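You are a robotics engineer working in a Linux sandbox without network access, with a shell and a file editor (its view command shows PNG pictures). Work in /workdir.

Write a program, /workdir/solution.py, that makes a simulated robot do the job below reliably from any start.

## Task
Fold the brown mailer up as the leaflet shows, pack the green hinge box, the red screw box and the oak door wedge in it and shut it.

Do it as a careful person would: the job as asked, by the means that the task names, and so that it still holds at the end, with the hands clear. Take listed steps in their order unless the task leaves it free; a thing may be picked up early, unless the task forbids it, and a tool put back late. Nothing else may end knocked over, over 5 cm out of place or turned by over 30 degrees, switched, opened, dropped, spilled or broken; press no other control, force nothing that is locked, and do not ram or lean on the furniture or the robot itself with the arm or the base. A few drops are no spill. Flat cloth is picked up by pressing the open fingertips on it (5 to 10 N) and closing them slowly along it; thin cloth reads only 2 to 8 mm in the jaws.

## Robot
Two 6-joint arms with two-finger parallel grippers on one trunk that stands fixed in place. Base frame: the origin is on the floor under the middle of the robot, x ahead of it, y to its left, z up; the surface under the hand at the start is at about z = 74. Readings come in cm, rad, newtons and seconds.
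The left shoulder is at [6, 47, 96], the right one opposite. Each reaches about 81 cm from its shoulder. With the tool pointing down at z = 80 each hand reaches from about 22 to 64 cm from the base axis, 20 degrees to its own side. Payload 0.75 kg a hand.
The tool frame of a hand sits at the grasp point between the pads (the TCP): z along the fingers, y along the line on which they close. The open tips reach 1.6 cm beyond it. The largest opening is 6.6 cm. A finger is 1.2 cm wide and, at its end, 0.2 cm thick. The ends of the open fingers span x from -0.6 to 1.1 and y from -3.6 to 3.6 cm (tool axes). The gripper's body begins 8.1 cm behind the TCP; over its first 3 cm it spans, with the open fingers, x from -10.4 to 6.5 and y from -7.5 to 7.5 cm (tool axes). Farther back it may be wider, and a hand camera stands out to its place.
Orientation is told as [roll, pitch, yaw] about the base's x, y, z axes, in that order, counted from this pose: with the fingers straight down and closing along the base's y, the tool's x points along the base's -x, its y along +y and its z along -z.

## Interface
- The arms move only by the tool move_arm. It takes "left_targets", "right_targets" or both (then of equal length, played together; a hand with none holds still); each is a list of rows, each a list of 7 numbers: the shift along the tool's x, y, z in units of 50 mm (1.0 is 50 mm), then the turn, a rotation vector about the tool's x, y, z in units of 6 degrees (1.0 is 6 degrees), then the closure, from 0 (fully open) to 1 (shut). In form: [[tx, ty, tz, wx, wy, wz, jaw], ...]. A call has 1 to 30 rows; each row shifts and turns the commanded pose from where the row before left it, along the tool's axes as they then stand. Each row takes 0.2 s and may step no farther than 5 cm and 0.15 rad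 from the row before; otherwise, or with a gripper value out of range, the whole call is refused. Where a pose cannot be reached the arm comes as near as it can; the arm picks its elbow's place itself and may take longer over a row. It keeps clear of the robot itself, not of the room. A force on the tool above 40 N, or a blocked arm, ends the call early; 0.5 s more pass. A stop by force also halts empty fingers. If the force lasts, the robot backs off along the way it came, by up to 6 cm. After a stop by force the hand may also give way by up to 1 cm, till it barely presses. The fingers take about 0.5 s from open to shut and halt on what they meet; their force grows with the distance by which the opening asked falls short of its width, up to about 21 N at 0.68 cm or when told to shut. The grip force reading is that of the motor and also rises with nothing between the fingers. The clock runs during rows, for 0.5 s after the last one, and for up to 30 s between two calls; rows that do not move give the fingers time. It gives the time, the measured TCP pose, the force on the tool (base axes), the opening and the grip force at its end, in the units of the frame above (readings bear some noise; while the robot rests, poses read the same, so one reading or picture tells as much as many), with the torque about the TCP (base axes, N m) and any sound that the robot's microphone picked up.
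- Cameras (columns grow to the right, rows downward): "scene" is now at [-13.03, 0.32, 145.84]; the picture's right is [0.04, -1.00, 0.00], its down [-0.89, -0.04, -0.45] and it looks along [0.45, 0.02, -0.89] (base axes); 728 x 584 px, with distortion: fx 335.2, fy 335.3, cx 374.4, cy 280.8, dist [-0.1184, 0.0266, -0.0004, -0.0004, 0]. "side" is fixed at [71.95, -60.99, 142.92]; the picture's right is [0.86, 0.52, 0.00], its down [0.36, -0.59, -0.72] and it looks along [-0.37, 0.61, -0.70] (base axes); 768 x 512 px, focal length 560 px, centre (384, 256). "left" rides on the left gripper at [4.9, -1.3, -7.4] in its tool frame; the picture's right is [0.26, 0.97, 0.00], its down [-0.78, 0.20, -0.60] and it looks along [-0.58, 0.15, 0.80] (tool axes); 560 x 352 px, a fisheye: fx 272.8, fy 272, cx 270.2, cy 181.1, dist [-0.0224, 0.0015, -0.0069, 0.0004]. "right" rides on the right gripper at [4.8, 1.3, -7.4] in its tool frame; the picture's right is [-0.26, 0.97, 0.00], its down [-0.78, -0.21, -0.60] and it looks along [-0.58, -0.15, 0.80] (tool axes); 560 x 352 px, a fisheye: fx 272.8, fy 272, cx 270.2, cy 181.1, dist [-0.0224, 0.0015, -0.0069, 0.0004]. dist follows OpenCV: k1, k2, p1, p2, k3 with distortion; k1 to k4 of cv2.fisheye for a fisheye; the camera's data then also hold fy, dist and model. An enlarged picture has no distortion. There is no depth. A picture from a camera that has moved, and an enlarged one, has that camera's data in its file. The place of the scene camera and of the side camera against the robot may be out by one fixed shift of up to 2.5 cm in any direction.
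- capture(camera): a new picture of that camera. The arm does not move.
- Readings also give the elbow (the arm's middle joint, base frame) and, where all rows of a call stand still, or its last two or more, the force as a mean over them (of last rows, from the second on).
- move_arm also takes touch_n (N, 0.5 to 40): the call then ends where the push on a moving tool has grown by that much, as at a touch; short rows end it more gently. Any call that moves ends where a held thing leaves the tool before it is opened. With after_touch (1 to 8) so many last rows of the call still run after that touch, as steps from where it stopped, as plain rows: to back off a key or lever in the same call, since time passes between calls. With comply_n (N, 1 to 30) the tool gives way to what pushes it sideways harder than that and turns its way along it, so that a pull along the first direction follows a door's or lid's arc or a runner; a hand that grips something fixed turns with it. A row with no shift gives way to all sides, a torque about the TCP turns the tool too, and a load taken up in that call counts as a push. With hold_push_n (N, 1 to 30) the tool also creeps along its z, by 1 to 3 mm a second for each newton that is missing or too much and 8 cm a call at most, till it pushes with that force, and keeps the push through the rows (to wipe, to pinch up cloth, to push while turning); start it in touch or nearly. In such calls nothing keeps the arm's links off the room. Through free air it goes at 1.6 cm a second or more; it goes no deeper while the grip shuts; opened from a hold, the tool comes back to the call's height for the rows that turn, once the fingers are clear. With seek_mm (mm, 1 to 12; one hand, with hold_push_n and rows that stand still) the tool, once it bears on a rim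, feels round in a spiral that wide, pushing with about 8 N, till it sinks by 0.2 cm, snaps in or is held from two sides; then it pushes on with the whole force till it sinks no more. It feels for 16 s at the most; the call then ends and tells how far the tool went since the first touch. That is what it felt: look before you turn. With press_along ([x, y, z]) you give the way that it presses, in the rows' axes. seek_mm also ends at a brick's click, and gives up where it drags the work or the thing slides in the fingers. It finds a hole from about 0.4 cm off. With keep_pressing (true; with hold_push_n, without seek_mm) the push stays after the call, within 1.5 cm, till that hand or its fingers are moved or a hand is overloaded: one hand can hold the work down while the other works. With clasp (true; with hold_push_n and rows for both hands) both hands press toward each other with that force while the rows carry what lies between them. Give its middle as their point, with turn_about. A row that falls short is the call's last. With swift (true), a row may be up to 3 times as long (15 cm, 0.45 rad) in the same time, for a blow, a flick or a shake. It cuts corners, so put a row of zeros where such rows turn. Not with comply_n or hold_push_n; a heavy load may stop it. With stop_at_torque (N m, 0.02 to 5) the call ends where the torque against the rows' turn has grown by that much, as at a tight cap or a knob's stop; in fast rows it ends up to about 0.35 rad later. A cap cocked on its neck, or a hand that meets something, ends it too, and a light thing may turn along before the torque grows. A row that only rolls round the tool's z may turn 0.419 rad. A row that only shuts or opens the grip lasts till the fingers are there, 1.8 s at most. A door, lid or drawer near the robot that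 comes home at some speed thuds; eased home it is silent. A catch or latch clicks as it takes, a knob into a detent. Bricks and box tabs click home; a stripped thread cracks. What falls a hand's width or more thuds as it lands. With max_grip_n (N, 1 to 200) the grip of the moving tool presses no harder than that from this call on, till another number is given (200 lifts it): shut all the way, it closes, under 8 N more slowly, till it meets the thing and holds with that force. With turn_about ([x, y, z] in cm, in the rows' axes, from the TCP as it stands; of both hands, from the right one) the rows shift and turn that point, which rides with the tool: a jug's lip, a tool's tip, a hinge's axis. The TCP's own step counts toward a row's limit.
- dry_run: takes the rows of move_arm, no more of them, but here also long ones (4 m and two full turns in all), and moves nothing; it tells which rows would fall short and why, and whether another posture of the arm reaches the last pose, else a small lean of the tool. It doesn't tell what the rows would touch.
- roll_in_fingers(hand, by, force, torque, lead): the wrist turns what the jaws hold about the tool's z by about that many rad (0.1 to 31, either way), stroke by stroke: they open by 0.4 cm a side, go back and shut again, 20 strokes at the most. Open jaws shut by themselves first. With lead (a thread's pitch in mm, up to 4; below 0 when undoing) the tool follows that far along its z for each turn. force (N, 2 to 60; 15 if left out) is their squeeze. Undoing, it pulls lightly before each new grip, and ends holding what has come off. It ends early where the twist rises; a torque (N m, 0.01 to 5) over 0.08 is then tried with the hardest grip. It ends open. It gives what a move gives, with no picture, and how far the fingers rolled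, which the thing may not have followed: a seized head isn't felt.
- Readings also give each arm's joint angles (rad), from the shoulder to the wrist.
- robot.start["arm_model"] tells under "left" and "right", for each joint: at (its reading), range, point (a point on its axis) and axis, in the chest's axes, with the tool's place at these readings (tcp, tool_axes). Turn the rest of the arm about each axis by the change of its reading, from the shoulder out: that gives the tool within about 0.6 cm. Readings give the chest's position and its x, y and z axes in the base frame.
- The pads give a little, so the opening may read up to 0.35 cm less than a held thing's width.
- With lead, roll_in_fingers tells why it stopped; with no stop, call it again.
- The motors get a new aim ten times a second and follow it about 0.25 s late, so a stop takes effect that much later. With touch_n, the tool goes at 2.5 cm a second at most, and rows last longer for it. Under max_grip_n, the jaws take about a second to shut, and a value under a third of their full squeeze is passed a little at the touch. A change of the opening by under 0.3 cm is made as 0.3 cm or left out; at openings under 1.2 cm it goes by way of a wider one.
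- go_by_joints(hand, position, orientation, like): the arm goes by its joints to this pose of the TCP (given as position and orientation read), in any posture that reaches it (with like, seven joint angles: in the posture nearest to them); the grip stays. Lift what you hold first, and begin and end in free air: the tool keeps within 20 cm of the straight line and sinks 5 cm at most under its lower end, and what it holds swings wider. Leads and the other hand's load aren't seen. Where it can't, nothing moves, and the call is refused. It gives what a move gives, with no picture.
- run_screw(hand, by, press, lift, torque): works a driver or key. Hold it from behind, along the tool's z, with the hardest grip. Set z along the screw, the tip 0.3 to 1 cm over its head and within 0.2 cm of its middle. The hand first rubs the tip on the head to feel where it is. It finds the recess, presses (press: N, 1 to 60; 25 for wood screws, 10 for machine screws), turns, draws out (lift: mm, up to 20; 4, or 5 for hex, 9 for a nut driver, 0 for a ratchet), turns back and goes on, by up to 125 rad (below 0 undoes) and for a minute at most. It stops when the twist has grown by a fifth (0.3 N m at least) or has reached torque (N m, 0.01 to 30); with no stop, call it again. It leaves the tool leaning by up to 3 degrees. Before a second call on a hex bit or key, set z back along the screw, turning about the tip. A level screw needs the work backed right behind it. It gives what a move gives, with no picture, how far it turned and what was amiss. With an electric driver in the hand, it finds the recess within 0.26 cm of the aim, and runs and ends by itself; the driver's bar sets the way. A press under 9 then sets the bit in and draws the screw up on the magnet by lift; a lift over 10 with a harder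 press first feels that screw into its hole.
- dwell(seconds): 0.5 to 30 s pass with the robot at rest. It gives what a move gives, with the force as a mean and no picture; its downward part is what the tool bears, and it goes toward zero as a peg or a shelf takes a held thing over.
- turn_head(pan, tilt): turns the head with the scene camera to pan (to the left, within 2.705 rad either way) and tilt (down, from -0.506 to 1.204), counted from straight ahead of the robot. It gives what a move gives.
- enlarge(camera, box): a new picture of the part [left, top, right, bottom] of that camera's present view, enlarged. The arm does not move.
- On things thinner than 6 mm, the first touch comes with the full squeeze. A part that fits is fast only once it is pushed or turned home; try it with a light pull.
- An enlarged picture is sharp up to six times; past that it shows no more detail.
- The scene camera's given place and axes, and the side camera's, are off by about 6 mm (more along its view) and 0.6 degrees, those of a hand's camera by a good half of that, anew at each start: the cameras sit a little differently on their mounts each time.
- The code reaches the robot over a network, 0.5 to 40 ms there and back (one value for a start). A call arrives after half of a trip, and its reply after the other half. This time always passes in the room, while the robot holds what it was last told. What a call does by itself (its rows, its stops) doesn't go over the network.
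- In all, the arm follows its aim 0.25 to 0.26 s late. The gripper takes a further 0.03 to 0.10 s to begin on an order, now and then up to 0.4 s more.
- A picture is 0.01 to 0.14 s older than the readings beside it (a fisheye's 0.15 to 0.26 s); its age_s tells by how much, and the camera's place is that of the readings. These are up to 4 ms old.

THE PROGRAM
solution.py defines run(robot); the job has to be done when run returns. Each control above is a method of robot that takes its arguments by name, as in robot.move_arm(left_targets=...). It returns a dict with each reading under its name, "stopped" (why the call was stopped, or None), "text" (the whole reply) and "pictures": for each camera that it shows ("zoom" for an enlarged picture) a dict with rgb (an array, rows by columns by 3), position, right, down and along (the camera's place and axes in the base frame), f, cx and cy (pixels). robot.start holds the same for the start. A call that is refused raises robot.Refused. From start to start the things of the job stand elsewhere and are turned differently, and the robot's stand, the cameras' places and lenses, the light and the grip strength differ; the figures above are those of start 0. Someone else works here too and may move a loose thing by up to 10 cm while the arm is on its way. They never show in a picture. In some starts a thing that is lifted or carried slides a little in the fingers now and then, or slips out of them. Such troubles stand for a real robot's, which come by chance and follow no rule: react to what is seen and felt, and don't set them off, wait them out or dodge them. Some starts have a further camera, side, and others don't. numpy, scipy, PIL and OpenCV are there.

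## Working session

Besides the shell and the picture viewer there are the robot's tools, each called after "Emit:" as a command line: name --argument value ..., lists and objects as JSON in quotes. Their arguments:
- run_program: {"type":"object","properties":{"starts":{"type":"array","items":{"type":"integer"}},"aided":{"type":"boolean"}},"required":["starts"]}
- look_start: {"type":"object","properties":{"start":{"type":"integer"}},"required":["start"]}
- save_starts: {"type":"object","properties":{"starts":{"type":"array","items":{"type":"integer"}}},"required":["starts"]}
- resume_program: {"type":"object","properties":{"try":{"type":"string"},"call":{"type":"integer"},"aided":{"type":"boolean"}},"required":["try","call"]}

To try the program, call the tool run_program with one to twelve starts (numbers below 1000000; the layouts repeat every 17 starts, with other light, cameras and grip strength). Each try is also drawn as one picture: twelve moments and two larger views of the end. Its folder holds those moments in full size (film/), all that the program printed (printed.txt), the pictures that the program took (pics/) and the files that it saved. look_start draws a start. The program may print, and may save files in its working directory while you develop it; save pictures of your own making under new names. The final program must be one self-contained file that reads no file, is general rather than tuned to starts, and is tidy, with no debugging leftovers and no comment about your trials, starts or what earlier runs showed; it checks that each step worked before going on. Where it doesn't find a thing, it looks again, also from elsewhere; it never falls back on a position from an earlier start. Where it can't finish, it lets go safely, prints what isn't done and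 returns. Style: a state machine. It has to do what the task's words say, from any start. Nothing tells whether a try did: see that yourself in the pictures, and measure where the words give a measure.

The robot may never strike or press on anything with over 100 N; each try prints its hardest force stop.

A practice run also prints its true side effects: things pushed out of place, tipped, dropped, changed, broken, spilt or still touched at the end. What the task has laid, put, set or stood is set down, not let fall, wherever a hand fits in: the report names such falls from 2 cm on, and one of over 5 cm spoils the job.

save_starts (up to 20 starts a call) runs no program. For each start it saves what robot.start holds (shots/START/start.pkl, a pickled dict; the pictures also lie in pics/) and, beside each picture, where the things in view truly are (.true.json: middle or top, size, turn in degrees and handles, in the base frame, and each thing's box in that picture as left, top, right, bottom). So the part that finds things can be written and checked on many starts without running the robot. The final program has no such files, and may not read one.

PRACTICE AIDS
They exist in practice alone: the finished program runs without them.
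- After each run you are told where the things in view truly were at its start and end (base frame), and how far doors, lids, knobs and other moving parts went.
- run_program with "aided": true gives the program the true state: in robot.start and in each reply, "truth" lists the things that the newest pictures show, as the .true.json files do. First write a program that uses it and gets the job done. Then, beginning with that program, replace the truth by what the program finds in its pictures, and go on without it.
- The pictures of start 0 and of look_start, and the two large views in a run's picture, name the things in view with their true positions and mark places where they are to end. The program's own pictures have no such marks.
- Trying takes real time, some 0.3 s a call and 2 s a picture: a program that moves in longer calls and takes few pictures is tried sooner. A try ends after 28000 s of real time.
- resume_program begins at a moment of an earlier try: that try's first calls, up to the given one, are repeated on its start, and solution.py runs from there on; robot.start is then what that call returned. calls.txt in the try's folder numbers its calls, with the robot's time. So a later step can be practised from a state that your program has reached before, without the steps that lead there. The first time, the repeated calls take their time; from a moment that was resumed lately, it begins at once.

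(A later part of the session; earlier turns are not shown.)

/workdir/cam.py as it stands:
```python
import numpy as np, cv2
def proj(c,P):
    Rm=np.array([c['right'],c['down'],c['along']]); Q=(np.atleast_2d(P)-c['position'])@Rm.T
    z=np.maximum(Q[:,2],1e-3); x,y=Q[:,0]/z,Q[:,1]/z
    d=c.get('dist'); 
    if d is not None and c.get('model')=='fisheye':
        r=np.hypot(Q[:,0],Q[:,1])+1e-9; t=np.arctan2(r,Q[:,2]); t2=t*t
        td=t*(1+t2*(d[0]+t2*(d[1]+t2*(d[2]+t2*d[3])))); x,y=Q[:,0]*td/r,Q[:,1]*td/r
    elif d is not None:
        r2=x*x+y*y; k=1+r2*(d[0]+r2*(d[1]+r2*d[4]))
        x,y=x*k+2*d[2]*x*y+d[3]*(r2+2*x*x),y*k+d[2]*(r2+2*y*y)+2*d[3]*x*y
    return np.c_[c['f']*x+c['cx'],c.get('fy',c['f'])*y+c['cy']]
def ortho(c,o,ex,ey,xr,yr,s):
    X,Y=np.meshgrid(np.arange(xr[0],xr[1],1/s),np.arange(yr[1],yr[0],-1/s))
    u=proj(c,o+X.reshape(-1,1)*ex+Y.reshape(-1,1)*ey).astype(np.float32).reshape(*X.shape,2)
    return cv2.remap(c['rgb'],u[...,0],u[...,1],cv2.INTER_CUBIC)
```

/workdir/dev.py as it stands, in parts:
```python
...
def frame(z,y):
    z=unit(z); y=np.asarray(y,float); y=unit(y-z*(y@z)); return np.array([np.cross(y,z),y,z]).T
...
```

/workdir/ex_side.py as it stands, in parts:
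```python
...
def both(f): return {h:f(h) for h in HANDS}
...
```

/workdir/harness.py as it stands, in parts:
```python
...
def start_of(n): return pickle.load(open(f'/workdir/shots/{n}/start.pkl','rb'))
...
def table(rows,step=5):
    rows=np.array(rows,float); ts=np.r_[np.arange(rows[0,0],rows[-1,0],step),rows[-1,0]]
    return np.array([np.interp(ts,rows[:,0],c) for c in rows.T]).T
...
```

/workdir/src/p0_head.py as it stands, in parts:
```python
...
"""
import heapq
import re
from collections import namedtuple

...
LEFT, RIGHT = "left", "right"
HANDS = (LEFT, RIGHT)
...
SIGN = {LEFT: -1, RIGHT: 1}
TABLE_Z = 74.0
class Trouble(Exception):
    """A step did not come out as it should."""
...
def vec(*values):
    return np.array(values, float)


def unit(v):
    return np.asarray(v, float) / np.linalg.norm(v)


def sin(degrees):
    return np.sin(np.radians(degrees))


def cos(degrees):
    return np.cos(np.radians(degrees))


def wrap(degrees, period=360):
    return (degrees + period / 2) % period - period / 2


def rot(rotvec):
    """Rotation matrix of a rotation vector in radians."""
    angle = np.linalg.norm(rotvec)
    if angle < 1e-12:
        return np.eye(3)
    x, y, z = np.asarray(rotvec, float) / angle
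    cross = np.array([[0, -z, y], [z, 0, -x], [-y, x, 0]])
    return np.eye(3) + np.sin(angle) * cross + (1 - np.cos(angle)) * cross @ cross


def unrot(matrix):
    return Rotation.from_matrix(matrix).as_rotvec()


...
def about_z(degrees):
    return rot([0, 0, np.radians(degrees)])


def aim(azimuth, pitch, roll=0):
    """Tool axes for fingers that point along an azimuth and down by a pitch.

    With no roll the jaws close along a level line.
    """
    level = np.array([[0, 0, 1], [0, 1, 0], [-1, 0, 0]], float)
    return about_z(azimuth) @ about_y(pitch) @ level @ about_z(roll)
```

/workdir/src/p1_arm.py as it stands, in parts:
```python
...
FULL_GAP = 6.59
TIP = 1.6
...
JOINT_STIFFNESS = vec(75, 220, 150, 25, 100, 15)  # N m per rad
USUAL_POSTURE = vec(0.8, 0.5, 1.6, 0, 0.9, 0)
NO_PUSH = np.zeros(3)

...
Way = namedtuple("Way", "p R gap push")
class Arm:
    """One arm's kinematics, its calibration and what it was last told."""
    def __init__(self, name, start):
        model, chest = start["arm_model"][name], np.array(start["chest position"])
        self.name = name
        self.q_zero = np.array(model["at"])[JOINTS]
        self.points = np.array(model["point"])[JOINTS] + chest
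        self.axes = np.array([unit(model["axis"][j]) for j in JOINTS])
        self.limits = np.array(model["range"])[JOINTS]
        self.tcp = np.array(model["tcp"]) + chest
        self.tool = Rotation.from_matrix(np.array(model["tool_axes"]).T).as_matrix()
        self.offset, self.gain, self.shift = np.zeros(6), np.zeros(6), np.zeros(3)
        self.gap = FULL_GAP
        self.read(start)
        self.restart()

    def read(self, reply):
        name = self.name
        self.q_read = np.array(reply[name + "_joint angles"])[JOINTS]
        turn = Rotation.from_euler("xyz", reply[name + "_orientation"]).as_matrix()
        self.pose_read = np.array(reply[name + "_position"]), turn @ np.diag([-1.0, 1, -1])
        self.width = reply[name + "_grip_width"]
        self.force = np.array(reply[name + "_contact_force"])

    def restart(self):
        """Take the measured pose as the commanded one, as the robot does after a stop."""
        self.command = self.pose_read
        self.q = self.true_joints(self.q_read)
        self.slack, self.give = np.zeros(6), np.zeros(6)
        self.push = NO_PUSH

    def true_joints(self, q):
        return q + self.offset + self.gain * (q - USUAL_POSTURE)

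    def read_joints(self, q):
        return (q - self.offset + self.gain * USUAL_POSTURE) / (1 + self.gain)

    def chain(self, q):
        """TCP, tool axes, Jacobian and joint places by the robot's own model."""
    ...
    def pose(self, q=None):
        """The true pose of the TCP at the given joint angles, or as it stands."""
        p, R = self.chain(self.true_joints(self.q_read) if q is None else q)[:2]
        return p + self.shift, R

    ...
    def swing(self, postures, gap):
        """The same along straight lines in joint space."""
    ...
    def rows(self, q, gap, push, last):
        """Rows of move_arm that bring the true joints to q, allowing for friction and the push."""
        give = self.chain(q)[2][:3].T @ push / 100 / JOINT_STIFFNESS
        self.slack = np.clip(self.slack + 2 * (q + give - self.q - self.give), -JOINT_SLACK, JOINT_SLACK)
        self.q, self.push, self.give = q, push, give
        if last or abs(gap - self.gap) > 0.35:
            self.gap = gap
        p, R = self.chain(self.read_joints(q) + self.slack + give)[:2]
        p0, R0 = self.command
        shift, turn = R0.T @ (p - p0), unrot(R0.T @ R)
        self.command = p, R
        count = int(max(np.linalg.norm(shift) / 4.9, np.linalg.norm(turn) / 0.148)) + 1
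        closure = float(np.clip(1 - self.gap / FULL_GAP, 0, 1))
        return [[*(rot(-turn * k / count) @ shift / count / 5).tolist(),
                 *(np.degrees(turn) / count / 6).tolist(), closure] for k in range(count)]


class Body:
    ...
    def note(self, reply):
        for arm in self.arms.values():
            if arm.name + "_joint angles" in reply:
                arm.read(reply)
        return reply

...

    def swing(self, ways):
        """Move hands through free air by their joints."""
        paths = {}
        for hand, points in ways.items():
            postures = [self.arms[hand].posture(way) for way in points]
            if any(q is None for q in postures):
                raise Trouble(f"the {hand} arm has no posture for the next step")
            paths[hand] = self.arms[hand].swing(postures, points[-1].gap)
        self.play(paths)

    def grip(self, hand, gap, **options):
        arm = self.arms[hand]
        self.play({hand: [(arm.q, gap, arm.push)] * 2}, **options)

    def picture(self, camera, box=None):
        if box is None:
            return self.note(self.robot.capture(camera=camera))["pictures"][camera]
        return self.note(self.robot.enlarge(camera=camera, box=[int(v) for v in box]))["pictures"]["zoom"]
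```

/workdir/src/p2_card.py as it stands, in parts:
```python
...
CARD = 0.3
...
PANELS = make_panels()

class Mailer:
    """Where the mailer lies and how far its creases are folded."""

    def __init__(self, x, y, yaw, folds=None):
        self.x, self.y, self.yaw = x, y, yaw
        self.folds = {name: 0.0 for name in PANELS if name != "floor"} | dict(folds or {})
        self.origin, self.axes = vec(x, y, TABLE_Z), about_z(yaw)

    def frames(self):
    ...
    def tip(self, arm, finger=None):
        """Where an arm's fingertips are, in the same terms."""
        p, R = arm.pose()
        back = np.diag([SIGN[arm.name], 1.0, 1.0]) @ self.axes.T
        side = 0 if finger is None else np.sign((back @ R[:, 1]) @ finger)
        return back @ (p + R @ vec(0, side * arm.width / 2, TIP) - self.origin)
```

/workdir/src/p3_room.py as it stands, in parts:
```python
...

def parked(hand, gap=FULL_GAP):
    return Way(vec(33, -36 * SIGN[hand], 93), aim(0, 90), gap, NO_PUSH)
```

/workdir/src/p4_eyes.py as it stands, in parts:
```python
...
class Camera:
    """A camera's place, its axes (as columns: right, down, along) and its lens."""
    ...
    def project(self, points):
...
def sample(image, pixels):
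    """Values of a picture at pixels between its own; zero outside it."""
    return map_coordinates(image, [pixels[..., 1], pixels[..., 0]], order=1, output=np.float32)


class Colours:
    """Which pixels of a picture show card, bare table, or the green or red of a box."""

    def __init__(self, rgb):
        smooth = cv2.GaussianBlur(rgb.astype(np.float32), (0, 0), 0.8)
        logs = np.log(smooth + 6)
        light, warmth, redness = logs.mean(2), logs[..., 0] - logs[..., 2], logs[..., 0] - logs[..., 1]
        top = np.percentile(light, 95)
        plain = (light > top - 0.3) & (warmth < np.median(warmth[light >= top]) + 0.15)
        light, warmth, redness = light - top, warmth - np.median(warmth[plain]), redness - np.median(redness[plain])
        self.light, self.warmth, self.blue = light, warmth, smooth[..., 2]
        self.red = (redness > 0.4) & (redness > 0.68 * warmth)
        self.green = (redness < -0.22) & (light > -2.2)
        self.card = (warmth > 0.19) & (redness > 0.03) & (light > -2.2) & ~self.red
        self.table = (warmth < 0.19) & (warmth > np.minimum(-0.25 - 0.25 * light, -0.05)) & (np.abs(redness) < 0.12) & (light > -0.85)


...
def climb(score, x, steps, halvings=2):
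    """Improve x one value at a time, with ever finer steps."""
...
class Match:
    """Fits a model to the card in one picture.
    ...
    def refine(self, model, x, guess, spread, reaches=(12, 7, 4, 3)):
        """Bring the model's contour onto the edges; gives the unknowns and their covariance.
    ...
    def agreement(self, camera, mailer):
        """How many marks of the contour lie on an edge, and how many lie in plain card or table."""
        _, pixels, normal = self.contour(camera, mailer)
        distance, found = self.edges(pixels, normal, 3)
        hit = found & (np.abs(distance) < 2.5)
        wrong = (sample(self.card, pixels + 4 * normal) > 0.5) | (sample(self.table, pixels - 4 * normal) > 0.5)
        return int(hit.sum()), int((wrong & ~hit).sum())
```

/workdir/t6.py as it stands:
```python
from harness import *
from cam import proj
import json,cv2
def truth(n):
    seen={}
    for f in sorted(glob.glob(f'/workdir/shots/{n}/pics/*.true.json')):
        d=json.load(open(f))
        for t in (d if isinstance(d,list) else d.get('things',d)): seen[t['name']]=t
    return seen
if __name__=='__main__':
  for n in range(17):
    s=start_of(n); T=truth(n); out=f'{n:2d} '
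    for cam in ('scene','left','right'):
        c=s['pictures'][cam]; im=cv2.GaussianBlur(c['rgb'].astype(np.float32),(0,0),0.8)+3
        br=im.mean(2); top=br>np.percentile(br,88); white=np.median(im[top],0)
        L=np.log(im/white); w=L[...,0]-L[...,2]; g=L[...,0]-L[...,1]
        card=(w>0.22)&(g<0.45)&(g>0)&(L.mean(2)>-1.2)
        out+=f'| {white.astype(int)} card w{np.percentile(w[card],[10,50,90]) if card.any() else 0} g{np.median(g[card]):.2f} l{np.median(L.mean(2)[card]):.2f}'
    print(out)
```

```bash
cd /workdir && mkdir -p old && cp -r src old/src_061 && cp harness.py old/harness_061.py && python3 - <<'E'
s=open('src/p2_card.py').read()
i=s.index('class Mailer:')
s=s[:i]+'''class Spot(namedtuple("Spot", "tip axes gap finger push", defaults=(0.0, None, NO_PUSH))):
    """Where the fingertips are to be in a thing's frame, written for the right hand.

    With finger (a direction) the tip is that of the finger on that side, else the middle between both.
    """

    def moved(self, x, y, z):
        return self._replace(tip=self.tip + vec(x, y, z))

    def at_height(self, z):
        return self._replace(tip=vec(*self.tip[:2], z))

    def backed(self, distance):
        return self._replace(tip=self.tip - distance * self.axes[:, 2])

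    def pushing(self, x, y, z):
        return self._replace(push=vec(x, y, z))

    def opened(self, gap):
        return self._replace(gap=gap)


class Place:
    """A frame on the table."""

    def __init__(self, x, y, yaw):
        self.x, self.y, self.yaw = x, y, yaw
        self.origin, self.axes = vec(x, y, TABLE_Z), about_z(yaw)

    def near(self, other, distance, turn):
        return np.linalg.norm(self.origin - other.origin) < distance and abs(wrap(self.yaw - other.yaw)) < turn

    def way(self, spot, hand=RIGHT):
        """The way point for a spot, which is mirrored for the left hand."""
        side = 0 if spot.finger is None else np.sign(spot.axes[:, 1] @ spot.finger)
        tcp = spot.tip - spot.axes @ vec(0, side * spot.gap / 2, TIP)
        turn = self.axes * [SIGN[hand], 1, 1]
        return Way(self.origin + turn @ tcp, turn @ spot.axes * [1, SIGN[hand], 1], spot.gap, turn @ spot.push)

    def spot(self, arm, finger=None, measured=False):
        """The spot that an arm was sent to, or at which it is measured."""
        (p, R), gap = (arm.pose(), arm.width) if measured else (arm.pose(arm.q), arm.gap)
        back = (self.axes * [SIGN[arm.name], 1, 1]).T
        axes = back @ R * [1, SIGN[arm.name], 1]
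        side = 0 if finger is None else np.sign(axes[:, 1] @ finger)
        return Spot(back @ (p - self.origin) + axes @ vec(0, side * gap / 2, TIP), axes, arm.gap, finger)


class Mailer(Place):
    """Where the mailer lies and how far its creases are folded."""

    def __init__(self, x, y, yaw, folds=None):
        super().__init__(x, y, yaw)
        self.folds = {name: 0.0 for name in PANELS if name != "floor"} | dict(folds or {})

    def folded(self, folds):
        return Mailer(self.x, self.y, self.yaw, self.folds | folds)

    def moved_to(self, place):
        return Mailer(place.x, place.y, place.yaw, self.folds)

    def frames(self):
        """For each panel, the turn and shift that take it from the flat blank to the base frame."""
        out = {"floor": (self.axes, self.origin)}
        for name, panel in PANELS.items():
            if panel.parent:
                turn, shift = out[panel.parent]
                fold = rot(panel.axis * np.radians(self.folds[name]))
                out[name] = turn @ fold, shift + turn @ (panel.point - fold @ panel.point)
        return out

    def outlines(self):
        return {name: PANELS[name].outline @ turn.T + shift for name, (turn, shift) in self.frames().items()}

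    def lid_angle(self):
        """The lid's angle from the table behind the box: 90 upright, 180 shut."""
        return self.folds["back wall"] + self.folds["lid"]

    def roll(self, hand):
        """How far an inner wall is turned from its outer wall: 180 when rolled over."""
        return self.folds[f"{hand} wall top"] + self.folds[f"{hand} inner wall"]


def on_panel(name, folds, x, y, under=0.0):
    """Where a point of the flat blank comes to in the mailer's frame, and how its panel is turned."""
    turn, shift = Mailer(0, 0, 0, folds).frames()[name]
    return turn @ vec(x, y, CARD / 2 - under) + shift - TABLE_Z * UP, turn
'''
open('src/p2_card.py','w').write(s)
s=open('src/p0_head.py').read()
s=s.replace('''def unit(v):''','''UP, OUTWARD, FRONT = vec(0, 0, 1), vec(1, 0, 0), vec(0, -1, 0)


def unit(v):''')
s=s.replace('''def rot(rotvec):''','''def slope(degrees):
    """The direction that rises by an angle from X toward z."""
    return vec(cos(degrees), 0, sin(degrees))


def ramp(rows, step, start=None):
    """The rows of a table, filled in at even steps of its first column."""
    rows = np.array(rows, float)
    marks = np.r_[np.arange(rows[0, 0] if start is None else start, rows[-1, 0], step), rows[-1, 0]]
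    return np.array([np.interp(marks, rows[:, 0], column) for column in rows.T]).T


def rot(rotvec):''')
s=s.replace("import heapq\n","import heapq\nimport itertools\n").replace("from collections import namedtuple","from collections import Counter, namedtuple")
open('src/p0_head.py','w').write(s)
s=open('src/p1_arm.py').read()
s=s.replace('''        self.offset, self.gain, self.shift = np.zeros(6), np.zeros(6), np.zeros(3)
''','''        self.offset, self.shift = np.zeros(6), np.zeros(3)
''').replace("USUAL_POSTURE = vec(0.8, 0.5, 1.6, 0, 0.9, 0)\n","")
s=s.replace('''    def true_joints(self, q):
        return q + self.offset + self.gain * (q - USUAL_POSTURE)

    def read_joints(self, q):
        return (q - self.offset + self.gain * USUAL_POSTURE) / (1 + self.gain)

''','')
s=s.replace("self.true_joints(self.q_read)","self.q_read + self.offset").replace("self.read_joints(q)","q - self.offset")
i=s.index('    def swing(self, ways):'); j=s.index('    def grip(')
s=s[:i]+s[j:]
s=s.replace('''    def picture(self''','''    def dwell(self, seconds):
        self.note(self.robot.dwell(seconds=seconds))

    def picture(self''')
open('src/p1_arm.py','w').write(s)
s=open('src/p3_room.py').read()
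s=s.replace('''def parked(hand, gap=FULL_GAP):
    return Way(vec(33, -36 * SIGN[hand], 93), aim(0, 90), gap, NO_PUSH)''','''def parked(hand, tcp=(33, 36, 93)):
    return Way(tcp * vec(1, -SIGN[hand], 1), aim(0, 90), FULL_GAP, NO_PUSH)''')
open('src/p3_room.py','w').write(s)
E
cat > src/p5_calibrate.py <<'E'
# --------------------------------------------------------------------------
# Calibration against the flat blank
# --------------------------------------------------------------------------

# Fingertips and aim, much as the hands stand later at their work.
CALIBRATION_VIEWS = [
    ((0, -15, 13.5), (60, 90, -45)), ((9, -4, 6.5), (270, 70, -135)), ((12.5, 2, 6.5), (210, 50, -135)),
    ((14, 8.5, 7.5), (150, 35, 135)), ((24.5, -1.5, 7.5), (240, 35, 90)), ((24, -7, 7.5), (210, 35, 90)),
    ((29, -6, 9), (180, 70, 0)), ((1.5, 2, 6.5), (150, 70, -135)), ((11, -10.5, 16), (120, 35, 135)),
    ((4, 10.5, 7.5), (90, 35, 135)), ((5, 11, 6.5), (90, 50, -135)), ((15.5, 0, 6.5), (30, 50, -135))]
# How far off an arm may be: joints (degrees), camera mount (cm, degrees) and base (cm).
ARM_SPREAD = np.r_[[3] * 6, [0.25] * 3, [0.35] * 3, [0.15] * 3]

Shot = namedtuple("Shot", "arm q pose picture")


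def place_camera(match, camera, mailer, turns, spread, reaches):
    """The camera moved so that it sees the mailer where the picture shows it, with the move and its covariance."""
    def model(change):
        return camera.moved(change), mailer

    def overlap(change):
        return match.overlap(*model(change))

    change = np.zeros(6)
    if len(turns):
        change = max((vec(0, 0, 0, *turn) for turn in itertools.product(turns, repeat=3)), key=overlap)
        change = climb(overlap, change, (0.6, 0.6, 0.6, 1.5, 1.5, 1.5))
    change, covariance = match.refine(model, change, np.zeros(6), spread, reaches)
    return camera.moved(change), change, covariance


def hand_camera(shot, errors):
    """Where a hand's camera truly is, given the arm's errors."""
    told, (p, R) = Camera(shot.picture), shot.pose
    place, axes = R.T @ (told.place - p), R.T @ told.axes
    p, R = shot.arm.chain(shot.q + np.radians(errors[:6]))[:2]
    return Camera(shot.picture, p + errors[12:] + R @ (place + errors[6:9]), R @ rot(np.radians(errors[9:12])) @ axes)


def fit_arms(shots, blank):
    """Each arm's errors and the blank's true place, from pictures that the hands took of it."""
    def unpack(x):
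        return dict(zip(HANDS, x[3:].reshape(2, -1))), Mailer(*(vec(blank.x, blank.y, blank.yaw) + x[:3]))

    spread = np.r_[2, 2, 1.5, ARM_SPREAD, ARM_SPREAD]
    x, matches = np.zeros(len(spread)), [Match(shot.picture, shrink=4) for shot in shots]
    for turns, doubt, reaches in ((range(-12, 13, 4), (4, 8), (16, 10, 6, 4, 3)), ((), (1, 1.5), (8, 5, 3))):
        (errors, seen), views = unpack(x), []
        for shot, match in zip(shots, matches):
            camera, _, covariance = place_camera(match, hand_camera(shot, errors[shot.arm.name]), seen, turns,
                                                 np.repeat(doubt, 3), reaches)
            hits, wrong = match.agreement(camera, seen)
            if hits > 40 and wrong < 0.3 * hits:
                weight = np.linalg.inv(2 * covariance + np.diag(np.repeat([0.04, 0.12], 3) ** 2))
                views.append((shot, camera, np.linalg.cholesky(weight).T))

        def misses(trial):
            errors, mailer = unpack(trial)
            back, out = seen.axes @ mailer.axes.T, [trial / spread]
            for shot, camera, weight in views:
                model = hand_camera(shot, errors[shot.arm.name])
                out.append(weight @ np.r_[back @ (model.place - mailer.origin) + seen.origin - camera.place,
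                                          np.degrees(unrot(back @ model.axes @ camera.axes.T))])
            return np.concatenate(out)

        x = least_squares(misses, x, x_scale=spread, loss="soft_l1", f_scale=2, max_nfev=12).x
    if min(sum(shot.arm.name == hand for shot, *_ in views) for hand in HANDS) < 6:
        raise Trouble("the hands' cameras did not see enough of the blank")
    return unpack(x)
E
cat > t15.py <<'E'
from harness import *
from t6 import truth
import time
for n in map(int,sys.argv[1:]):
    start,data=pickle.load(open(f'runs/061_start{n}/data.pkl','rb')); _,x,cs,out=pickle.load(open(f'v/cal{n}.pkl','rb')); t=time.time()
    arms={h:Arm(h,start) for h in HANDS}
    E,M=fit_arms([Shot(arms[d['h']],d['q'],d['pose'],d['pic']) for d in data[2:-1]],Mailer(*x)); T=truth(n)['brown mailer']
    print(n,vec(M.x,M.y,M.yaw)-[*T['centre'][:2],T['yaw']],'%.0fs'%(time.time()-t)); print(*E.values(),sep='\n')
E
python3 t15.py 6 1 3 > v/o1.txt & python3 t15.py 8 13 16 > v/o2.txt; wait; cat v/o1.txt v/o2.txt
```

```text
6 [0.61 0.67 0.98] 11s
[ 0.66  0.04  0.22 -4.42 -0.19  1.84  0.14 -0.08 -0.12 -0.08 -0.1  -0.01 -0.   -0.17  0.12]
[ 0.33  0.09 -0.16  0.91 -2.7   1.48  0.1   0.01 -0.11 -0.13 -0.19  0.03 -0.    0.17  0.09]
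1 [0.45 0.15 0.65] 11s
[-0.18  0.23  0.11 -0.86 -0.67  0.71 -0.12  0.22  0.05 -0.3  -0.14 -0.05  0.   -0.1   0.15]
[ 0.57 -0.12  0.5  -1.18 -2.79  1.65  0.06  0.36 -0.68  0.26  0.12 -0.02 -0.    0.1   0.08]
3 [ 0.02 -0.28 -0.09] 10s
[-0.89 -0.13  0.22  2.35 -0.16  0.33 -0.17  0.45  0.27  0.08 -0.36 -0.05  0.01 -0.1   0.09]
[ 1.6   0.2  -0.32 -4.96  0.1  -5.89  0.55  0.23 -0.54 -0.31 -0.29 -0.07 -0.    0.1   0.03]
8 [-0.51  0.23  0.42] 11s
[ 0.88  0.24 -0.02 -3.17  1.28  1.98  0.06 -0.13 -0.06 -0.2  -0.37 -0.01 -0.   -0.11  0.13]
[-0.9  -0.45  0.39  2.31  1.39 -1.39 -0.38  0.2  -0.39 -0.04 -0.29 -0.06  0.    0.1   0.  ]
13 [0.14 0.41 0.06] 11s
[-0.4  -0.17  0.74 -0.07 -1.39  0.17 -0.01 -0.03 -0.28 -0.22 -0.22 -0.    0.    0.26  0.1 ]
[-2.01 -0.74  0.38  6.83 -1.21  0.08  0.07  0.06  0.01 -0.39 -0.25 -0.01  0.   -0.28  0.06]
16 [ 0.44 -0.19 -0.23] 11s
[ 0.67 -0.02 -0.23 -0.54 -1.97 -4.75  0.29  0.09 -0.27  0.04 -0.16  0.03  0.   -0.04 -0.06]
[-0.65 -0.    0.35 -0.27 -0.89 -2.2   0.05 -0.04 -0.   -0.2  -0.51 -0.02  0.01  0.03  0.12]
```

```bash
cd /workdir && cat > src/p6_table.py <<'E'
# --------------------------------------------------------------------------
# What else is on the table
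# --------------------------------------------------------------------------

# colour: the mask that shows it; size: length, width and the heights of its two ends; slot: its X in the box.
Item = namedtuple("Item", "name colour size slot")
ITEMS = (Item("green hinge box", "green", (8.2, 4.2, 1.8, 1.8), -4.6),
         Item("oak door wedge", "card", (8.6, 3.0, 1.9, 0.2), 5.1),
         Item("red screw box", "red", (5.8, 3.6, 1.8, 1.8), 0.55))


def item_corners(item, place):
    length, width, *heights = item.size
    corners = [(end * length / 2, side * width / 2, z)
               for end, height in zip((-1, 1), heights) for side in (-1, 1) for z in (0, height)]
    return corners @ place.axes.T + place.origin


class TopView:
    """A picture redrawn as if all in it lay flat on the table; rows run along x and columns along y."""

    CORNER, SIZE, SCALE = vec(10, -66), (90, 132), 5

    def __init__(self, camera, mailer):
        self.camera, colours = camera, Colours(camera.picture["rgb"])
        self.x, self.y = np.indices(np.multiply(self.SIZE, self.SCALE)) / self.SCALE + self.CORNER[:, None, None]
        pixels = camera.project(np.stack([self.x, self.y, np.full_like(self.x, TABLE_Z)], -1)).reshape(*self.x.shape, 2)
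        self.light, self.table = sample(colours.light, pixels), sample(colours.table, pixels) > 0.5
        self.mailer = self.grown(sum(self.cover(outline) for outline in mailer.outlines().values()), 0.8)
        self.masks = {"green": sample(colours.green, pixels) > 0.5, "red": sample(colours.red, pixels) > 0.5,
                      "card": (sample(colours.card, pixels) > 0.5) & ~self.mailer}

    def grown(self, mask, distance):
        return cv2.distanceTransform((mask == 0).astype(np.uint8), cv2.DIST_L2, 3) <= distance * self.SCALE

    def cover(self, points):
        """The part of the view that a convex thing hides."""
        eye = self.camera.place
        flat = eye[:2] + (points - eye)[:, :2] * ((eye[2] - TABLE_Z) / np.maximum(eye[2] - points[:, 2:], 0.5))
        hull = cv2.convexHull(np.round((flat - self.CORNER)[:, ::-1] * self.SCALE * 16).astype(np.int32))
        return cv2.fillConvexPoly(np.zeros(self.x.shape, np.uint8), hull, 1, shift=4) > 0

    def blobs(self, mask):
        """Connected parts of a mask, the largest first."""
        count, labels, stats, _ = cv2.connectedComponentsWithStats(mask.astype(np.uint8))
        return [labels == k for k in sorted(range(1, count), key=lambda k: -stats[k, cv2.CC_STAT_AREA])[:12]]

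    def near_edge(self):
        """The x from which on the table is seen."""
        return self.x[np.argmax(self.table.sum(1) > 30 * self.SCALE), 0]

    def backdrop(self):
        """The leaflet, found by its print, with the board behind it."""
        lines = cv2.morphologyEx(self.light, cv2.MORPH_BLACKHAT, np.ones((7, 7))) > 0.06
        marks = (self.masks["card"] | lines & self.table) & ~self.mailer & (self.x > 50)
        return self.blobs(self.grown(marks, 0.8))[0]

    def find(self, item, unwanted, around=None):
        """Where an item lies, or None. Parts of it may be hidden."""
        mask = self.masks[item.colour] & ~unwanted
        if around is not None:
            mask &= np.hypot(self.x - around.x, self.y - around.y) < 18
        area = item.size[0] * item.size[1] * self.SCALE ** 2
        best, best_score = None, 0.25 * area
        for blob in self.blobs(self.grown(cv2.medianBlur(mask.astype(np.uint8), 3), 0.7))[:5]:
            hull = cv2.convexHull(cv2.findNonZero((blob & mask).astype(np.uint8)))
            solid = cv2.fillConvexPoly(np.zeros(mask.shape, np.uint8), hull, 1) > 0
            if not 0.25 * area < solid.sum() < 3.5 * area:
                continue
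            evidence = np.where(solid, 1, -self.table.astype(np.int8))

            def score(x):
                covered = evidence[self.cover(item_corners(item, Place(*x)))]
                return covered.sum() - 0.1 * len(covered) - np.sum(solid) + np.sum(covered > 0)

            starts = sorted((vec(self.x[solid].mean(), self.y[solid].mean(), yaw) for yaw in range(0, 360, 20)), key=score)
            x = max((climb(score, start, (0.8, 0.8, 8), 3) for start in starts[-3:]), key=score)
            if score(x) > best_score:
                best, best_score = Place(*x), score(x)
        return best
E
cat > t16.py <<'E'
from harness import *
from t6 import truth
import cv2,time
ims=[]
for n in range(17):
    T=truth(n)
    if n in (6,1,3,8,13,16):
        start,data=pickle.load(open(f'runs/061_start{n}/data.pkl','rb')); pic=data[0]['pic']
    else: pic=start_of(n)['pictures']['scene']
    t=time.time(); m=Match(pic,shrink=2); cam=Camera(pic); sc=lambda x:m.overlap(cam,Mailer(*x)); tm=T['brown mailer']
    x=climb(sc,vec(*tm['centre'][:2],tm['yaw']),(2.5,2.5,10),3); M=Mailer(*x); err=x[:2]-tm['centre'][:2]
    v=TopView(cam,M); bd=v.backdrop(); foot=v.x[bd&(abs(v.y)<30)].min(); out=f'{n} foot {foot:.1f} edge {v.near_edge():.1f}'
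    im=np.clip((v.light+1.2)*200,0,255).astype(np.uint8); im=np.dstack([im,im,im]); im[bd,0]=0; im[int((foot-10)*5)]=(0,0,255)
    for it in ITEMS:
        p=v.find(it,bd); tt=T[it.name]
        out+=' None' if p is None else f" {vec(p.x-tt['centre'][0]-err[0],p.y-tt['centre'][1]-err[1],wrap(p.yaw-tt['yaw'],180 if it.colour!='card' else 360))}"
        if p: im[v.cover(item_corners(it,p)),1]=0
    print(out,'%.1f'%(time.time()-t)); ims.append(cv2.resize(im[::-1,::-1],None,fx=.5,fy=.5,interpolation=cv2.INTER_AREA))
ims+=[ims[0]*0]*3
cv2.imwrite('v/a.png',np.vstack([np.hstack(ims[i:i+5]) for i in range(0,20,5)]))
E
python3 t16.py
```

```text
Traceback (most recent call last):
  File "/workdir/t16.py", line 12, in <module>
    v=TopView(cam,M); bd=v.backdrop(); foot=v.x[bd&(abs(v.y)<30)].min(); out=f'{n} foot {foot:.1f} edge {v.near_edge():.1f}'
                                            ~~~~~~~~~~~~~~~~~~~~~~~~~^^
ValueError: zero-size array to reduction operation minimum which has no identity
```

View /workdir/v/a.png

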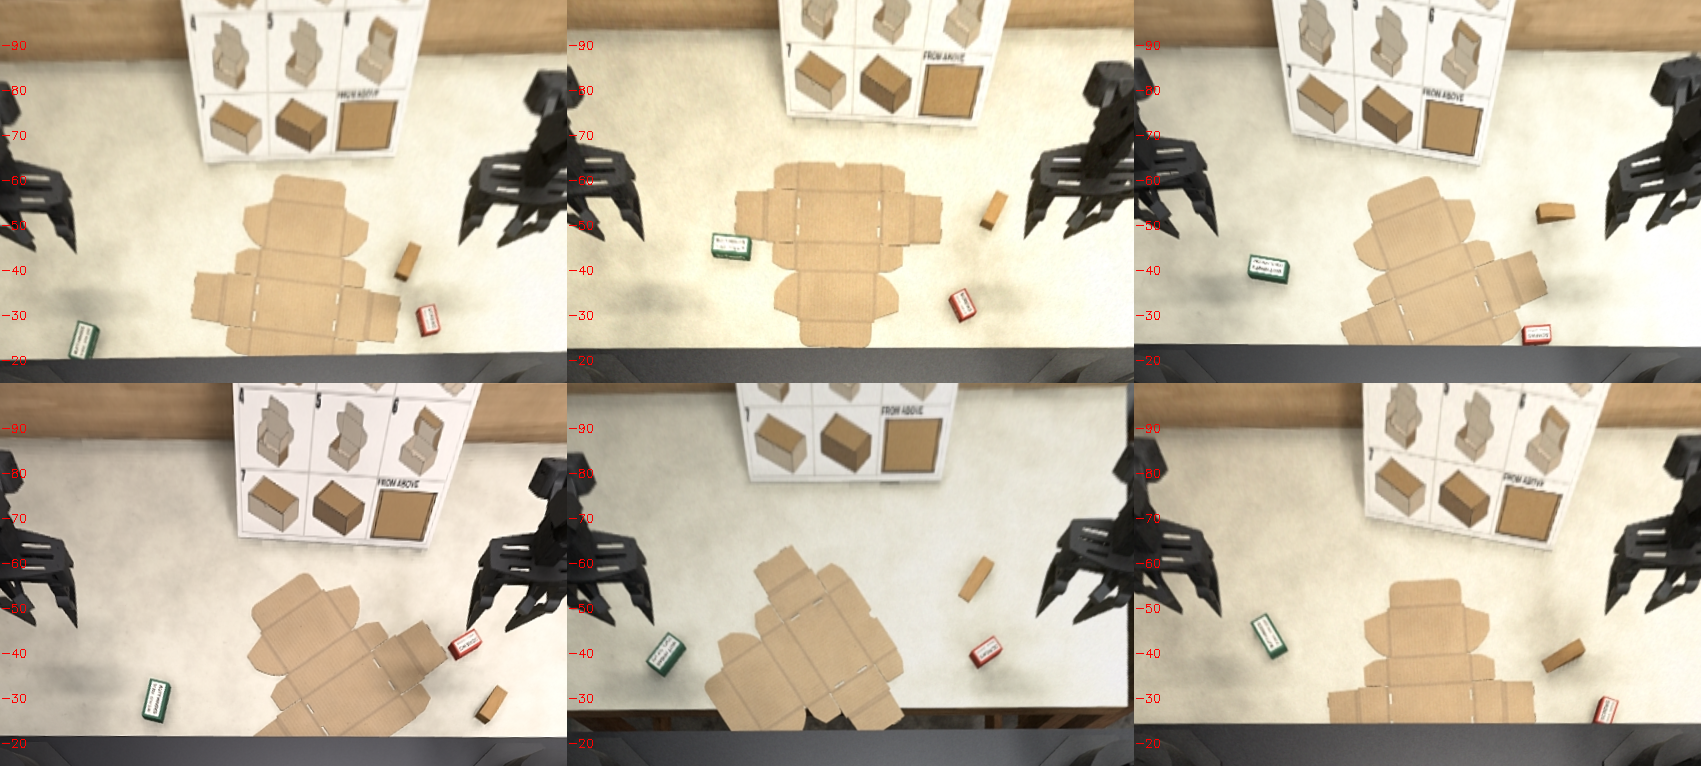

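```bash
cd /workdir && python3 - <<'E'
s=open('src/p6_table.py').read()
s=s.replace('''        return self.blobs(self.grown(marks, 0.8))[0]
''','''        large = [blob for blob in self.blobs(self.grown(marks, 0.8)) if (blob & self.masks["card"]).sum() > 60 * self.SCALE ** 2]
        return np.any([self.x > 95, *large], axis=0)
''')
open('src/p6_table.py','w').write(s)
E
python3 t16.py
```

```text
0 foot 66.8 edge 23.8 None [   0.59    0.08 -178.  ] None 0.6
1 foot 70.4 edge 10.0 None [  -0.05    0.28 -179.  ] [0.13 0.32 1.  ] 0.5
2 foot 68.0 edge 22.8 None [ -0.65   0.57 178.  ] [-0.97  0.33 -2.  ] 0.4
3 foot 62.4 edge 22.8 [ 0.27  0.82 -4.  ] [  0.26  -0.22 179.  ] [ -1.96   0.56 -29.  ] 0.5
4 foot 63.0 edge 23.0 None [  -0.25    0.36 -179.  ] None 0.5
5 foot 68.6 edge 22.6 [ 0.05  0.65 -5.  ] [  0.07  -0.57 177.  ] None 0.4
6 foot 65.2 edge 20.4 None [ 31.13  37.81 102.  ] None 0.5
7 foot 66.2 edge 22.4 None [  -0.29    1.35 -180.  ] None 0.5
8 foot 62.0 edge 21.4 [ 0.34 -0.01 -1.  ] [ 45.7  48.5 -84. ] [ 0.14 -0.14  3.  ] 0.4
9 foot 65.0 edge 10.0 None [  0.14  -0.6  179.  ] [-0.08 -0.45  1.  ] 0.5
10 foot 60.2 edge 20.4 None [  -0.04    0.5  -179.  ] None 0.5
11 foot 69.4 edge 21.8 None [  -0.11    0.39 -179.  ] None 0.5
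12 foot 63.2 edge 21.8 None [  -0.04   -0.48 -180.  ] [ -1.77   0.32 -32.  ] 0.5
13 foot 77.2 edge 27.6 None [   1.02    0.02 -180.  ] [ 0.82 -0.06  3.  ] 0.4
14 foot 68.6 edge 23.6 None [  4.21 -15.02  95.  ] [ 0.46  0.18 -1.  ] 0.4
15 foot 56.4 edge 19.8 None [   0.16   -0.35 -180.  ] None 0.5
16 foot 62.2 edge 24.2 None [  0.38  -0.   179.  ] None 0.4
```

View /workdir/v/a.png

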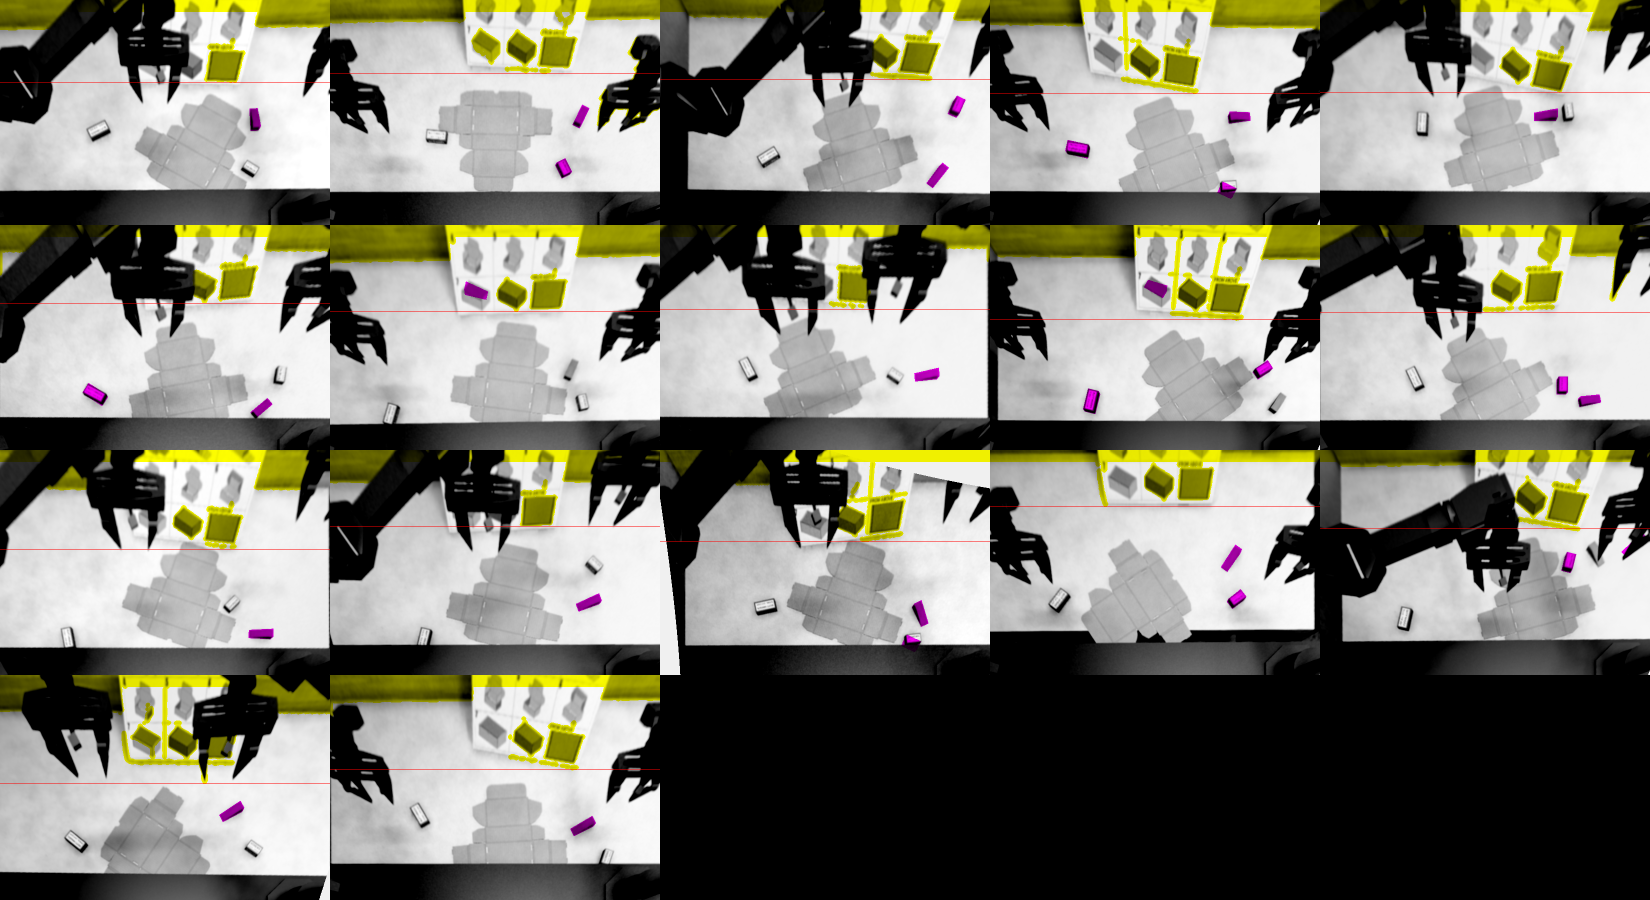

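```bash
cd /workdir && python3 - <<'E'
s=open('src/p6_table.py').read()
i=s.index('    def near_edge'); j=s.index('        area = item.size[0]')
s=s[:i]+'''    def near_edge(self):
        """The x from which on the table is seen."""
        bare = (self.table | self.mailer).sum(1) < 55 * self.SCALE
        return self.x[bare & (self.x[:, 0] < 35), 0].max(initial=self.CORNER[0])

    def leaflet_foot(self):
        """The x at which the leaflet stands, from the brown drawings low on it."""
        drawings = self.masks["card"] & (self.x > 52) & (np.abs(self.y) < 40)
        return min((self.x[blob].min() for blob in self.blobs(drawings) if blob.sum() > 48 * self.SCALE ** 2),
                   default=80) - 2.5

    def find(self, item, region):
        """Where an item lies within a region of the view, or None. Parts of it may be hidden."""
        mask = self.masks[item.colour] & region
'''+s[j:]
s=s.replace("self.grown(cv2.medianBlur(mask.astype(np.uint8), 3), 0.7))[:5]","self.grown(mask, 0.8))[:5]")
s=s.replace('''        self.light, self.table = sample(colours.light, pixels), sample(colours.table, pixels) > 0.5
''','''        self.table, card, green, red = (sample(mask, pixels) > 0.4
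                                        for mask in (colours.table, colours.card, colours.green, colours.red))
''').replace('''        self.masks = {"green": sample(colours.green, pixels) > 0.5, "red": sample(colours.red, pixels) > 0.5,
                      "card": (sample(colours.card, pixels) > 0.5) & ~self.mailer}
''','''        card = cv2.morphologyEx((card & ~self.mailer).astype(np.uint8), cv2.MORPH_OPEN, np.ones((5, 5))) > 0
        self.masks = {"green": green, "red": red, "card": card}
''')
open('src/p6_table.py','w').write(s)
s=open('t16.py').read()
s=s.replace("bd=v.backdrop(); foot=v.x[bd&(abs(v.y)<30)].min()","foot=v.leaflet_foot(); bd=v.x<foot").replace("im=np.clip((v.light+1.2)*200,0,255).astype(np.uint8); im=np.dstack([im,im,im]); im[bd,0]=0;","im=np.dstack([v.table*200]*3).astype(np.uint8); im[v.masks['card']]=(40,120,200);").replace("        if p: im[v.cover(item_corners(it,p)),1]=0","        if p: im[v.cover(item_corners(it,p)),1]=0\n    im[v.masks['green']]=(0,255,0); im[v.masks['red']]=(0,0,255)").replace("180 if it.colour!='card' else 360","180")
open('t16.py','w').write(s)
E
python3 t16.py
```

```text
0 foot 65.3 edge 23.4 None [0.51 0.05 2.  ] None 0.3
1 foot 70.9 edge 22.8 None [-0.04  0.29  2.  ] [0.13 0.25 5.  ] 0.5
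2 foot 68.5 edge 22.6 None [-0.31  0.25 -2.  ] [-1.15  0.34 -2.  ] 0.3
3 foot 63.7 edge 22.6 [0.26 0.83 1.  ] [ 0.23 -0.15 -1.  ] [ -1.97   0.56 -30.  ] 0.4
4 foot 61.7 edge 23.0 None [-0.21  0.27  0.  ] [-0.58  0.34 -8.  ] 0.3
5 foot 68.1 edge 22.2 [ 0.22  0.81 -3.  ] [-0.1  -0.43 -1.  ] None 0.3
6 foot 64.5 edge 20.2 None [0.52 0.05 2.  ] [ 0.34 -0.16  1.  ] 0.4
7 foot 67.1 edge 22.2 None [-0.21  1.15  0.  ] None 0.4
8 foot 62.7 edge 21.2 [ 0.4   0.01 -1.  ] [ 0.31 -0.32  1.  ] [ 0.18 -0.14  2.  ] 0.3
9 foot 66.5 edge 21.4 None [ 0.   -0.56 -1.  ] [-0.02 -0.36  1.  ] 0.2
10 foot 60.9 edge 20.4 None [-0.04  0.71  1.  ] None 0.3
11 foot 67.7 edge 21.6 None [0.   0.27 0.  ] None 0.2
12 foot 64.3 edge 21.6 None [-0.04 -0.47 -1.  ] [ -1.68   0.22 -32.  ] 0.3
13 foot 78.1 edge 27.2 None [ 0.92  0.17 -1.  ] [0.81 0.03 1.  ] 0.3
14 foot 68.3 edge 23.4 None [  0.87  -0.89 -14.  ] None 0.3
15 foot 64.7 edge 19.4 None [ 0.25 -0.42  1.  ] None 0.3
16 foot 62.7 edge 24.0 None [ 0.38  0.02 -1.  ] None 0.3
```

```bash
cd /workdir && cat > t17.py <<'E'
from harness import *
from t6 import truth
import cv2
ims=[]
for n in (6,1,13,16,0,7):
    T=truth(n); pic=pickle.load(open(f'runs/061_start{n}/data.pkl','rb'))[1][0]['pic'] if n in (6,1,13,16) else start_of(n)['pictures']['scene']
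    c=Colours(pic['rgb']); row=[]
    sm=np.log(cv2.GaussianBlur(pic['rgb'].astype(np.float32),(0,0),0.8)+6); red=sm[...,0]-sm[...,1]; red-=np.median(red[c.table])
    for k in ('green hinge box','red screw box'):
        u,v=Camera(pic).project(T[k]['centre'])[0].astype(int); sl=np.s_[v-24:v+24,u-24:u+24]
        m=np.zeros((48,48,3),np.uint8); m[c.table[sl]]=200; m[c.card[sl]]=(40,120,200); m[c.green[sl]]=(0,255,0); m[c.red[sl]]=(0,0,255)
        row+=[pic['rgb'][sl][...,::-1],m]; print(n,k,np.percentile(red[sl],[1,5,95,99]),np.percentile(c.light[sl],[1,5]))
    ims.append(np.hstack(row))
cv2.imwrite('v/a.png',cv2.resize(np.vstack([np.hstack(ims[i:i+2]) for i in (0,2,4)]),None,fx=3,fy=3,interpolation=0))
E
python3 t17.py
```

```text
6 green hinge box [-0.29 -0.17  0.03  0.03] [-1.35 -1.22]
6 red screw box [0.01 0.01 0.36 0.63] [-1.06 -0.68]
1 green hinge box [-0.31 -0.21  0.15  0.16] [-1.03 -0.84]
1 red screw box [-0.02 -0.01  0.47  0.69] [-1.1  -0.84]
13 green hinge box [-0.42 -0.36  0.01  0.02] [-1.42 -1.27]
13 red screw box [-0.    0.    0.46  0.71] [-1.3  -0.78]
16 green hinge box [-0.35 -0.17  0.03  0.03] [-1.19 -0.7 ]
16 red screw box [-0.03 -0.02  0.29  0.7 ] [-1.25 -1.12]
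0 green hinge box [-0.4  -0.24  0.04  0.04] [-1.27 -0.92]
0 red screw box [0.02 0.02 0.39 0.84] [-1.47 -0.78]
7 green hinge box [-0.33 -0.15  0.04  0.04] [-1.24 -0.66]
7 red screw box [-0.01 -0.01  0.2   0.54] [-1.   -0.33]
```

View /workdir/v/a.png

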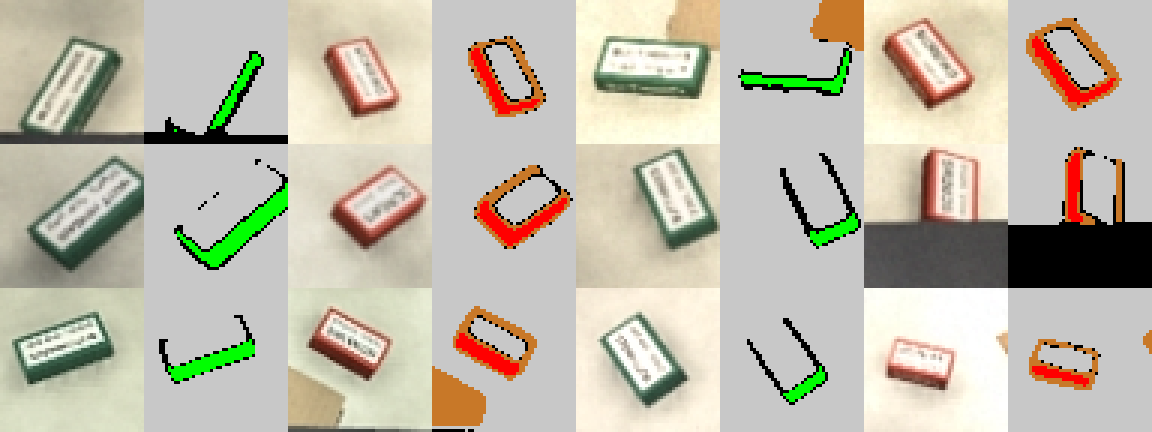

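```bash
cd /workdir && python3 - <<'E'
s=open('src/p4_eyes.py').read()
s=s.replace('''        self.red = (redness > 0.4) & (redness > 0.68 * warmth)
        self.green = (redness < -0.22) & (light > -2.2)
''','''        self.red = touching((redness > 0.12) & (redness > 0.72 * warmth) & (light > -2.2), redness > 0.42)
        self.green = touching((redness < -0.06) & (light > np.interp(redness, [-0.3, -0.06], [-2.2, -0.9])), redness < -0.22)
''').replace('''class Colours:''','''def touching(mask, seeds):
    """The connected parts of a mask that hold a seed."""
    labels = cv2.connectedComponents(mask.astype(np.uint8))[1]
    return np.isin(labels, labels[mask & seeds])


class Colours:''')
open('src/p4_eyes.py','w').write(s)
E
python3 t16.py
```

```text
0 foot 65.3 edge 23.4 [0.16 0.47 4.  ] [0.51 0.05 2.  ] [ 0.38 -0.21  4.  ] 0.4
1 foot 70.9 edge 22.8 [-0.16 -0.43  1.  ] [-0.04  0.29  2.  ] [ 0.13  0.21 -2.  ] 0.6
2 foot 68.5 edge 22.6 [ 0.26 -0.19  1.  ] [-0.31  0.25 -2.  ] [-0.92  0.23  2.  ] 0.4
3 foot 63.7 edge 22.6 [0.42 0.71 1.  ] [ 0.23 -0.15 -1.  ] [-0.33 -0.12 -1.  ] 0.4
4 foot 61.7 edge 23.0 [-0.22  0.09 -1.  ] [-0.21  0.27  0.  ] [-0.66  0.28  0.  ] 0.4
5 foot 68.1 edge 22.2 [0.23 0.76 1.  ] [-0.1  -0.43 -1.  ] [ 0.18 -0.92  1.  ] 0.3
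6 foot 64.5 edge 20.2 [-0.83 -0.22  2.  ] [0.52 0.05 2.  ] [ 0.46 -0.27 -1.  ] 0.5
7 foot 67.1 edge 22.2 [-0.13 -0.01 -1.  ] [-0.21  1.15  0.  ] [-0.29  0.82  1.  ] 0.4
8 foot 62.7 edge 21.2 [0.44 0.11 1.  ] [ 0.31 -0.32  1.  ] [ 0.22 -0.06 -1.  ] 0.3
9 foot 66.5 edge 21.4 [-0.41 -0.08 -1.  ] [ 0.   -0.56 -1.  ] [ 0.15 -0.36  1.  ] 0.3
10 foot 60.9 edge 20.4 [ 0.07 -0.61  0.  ] [-0.04  0.71  1.  ] [-0.23  0.22 -1.  ] 0.3
11 foot 67.7 edge 21.6 [-0.21  0.25  0.  ] [0.   0.27 0.  ] [-0.02  0.15  2.  ] 0.3
12 foot 64.3 edge 21.6 [-0.34 -0.29  2.  ] [-0.04 -0.47 -1.  ] [ 0.07 -0.36 -5.  ] 0.3
13 foot 78.1 edge 27.2 [ 0.32 -0.01  0.  ] [ 0.92  0.17 -1.  ] [ 0.85 -0.13 -2.  ] 0.3
14 foot 68.3 edge 23.4 [-0.34  0.66  0.  ] [  0.87  -0.89 -14.  ] [0.57 0.06 2.  ] 0.4
15 foot 64.7 edge 19.4 [ 0.92 -0.37  0.  ] [ 0.25 -0.42  1.  ] [ 0.26 -0.28  4.  ] 0.3
16 foot 62.7 edge 24.0 [ 0.22 -0.03  0.  ] [ 0.38  0.02 -1.  ] [ 0.29  0.25 -7.  ] 0.3
```

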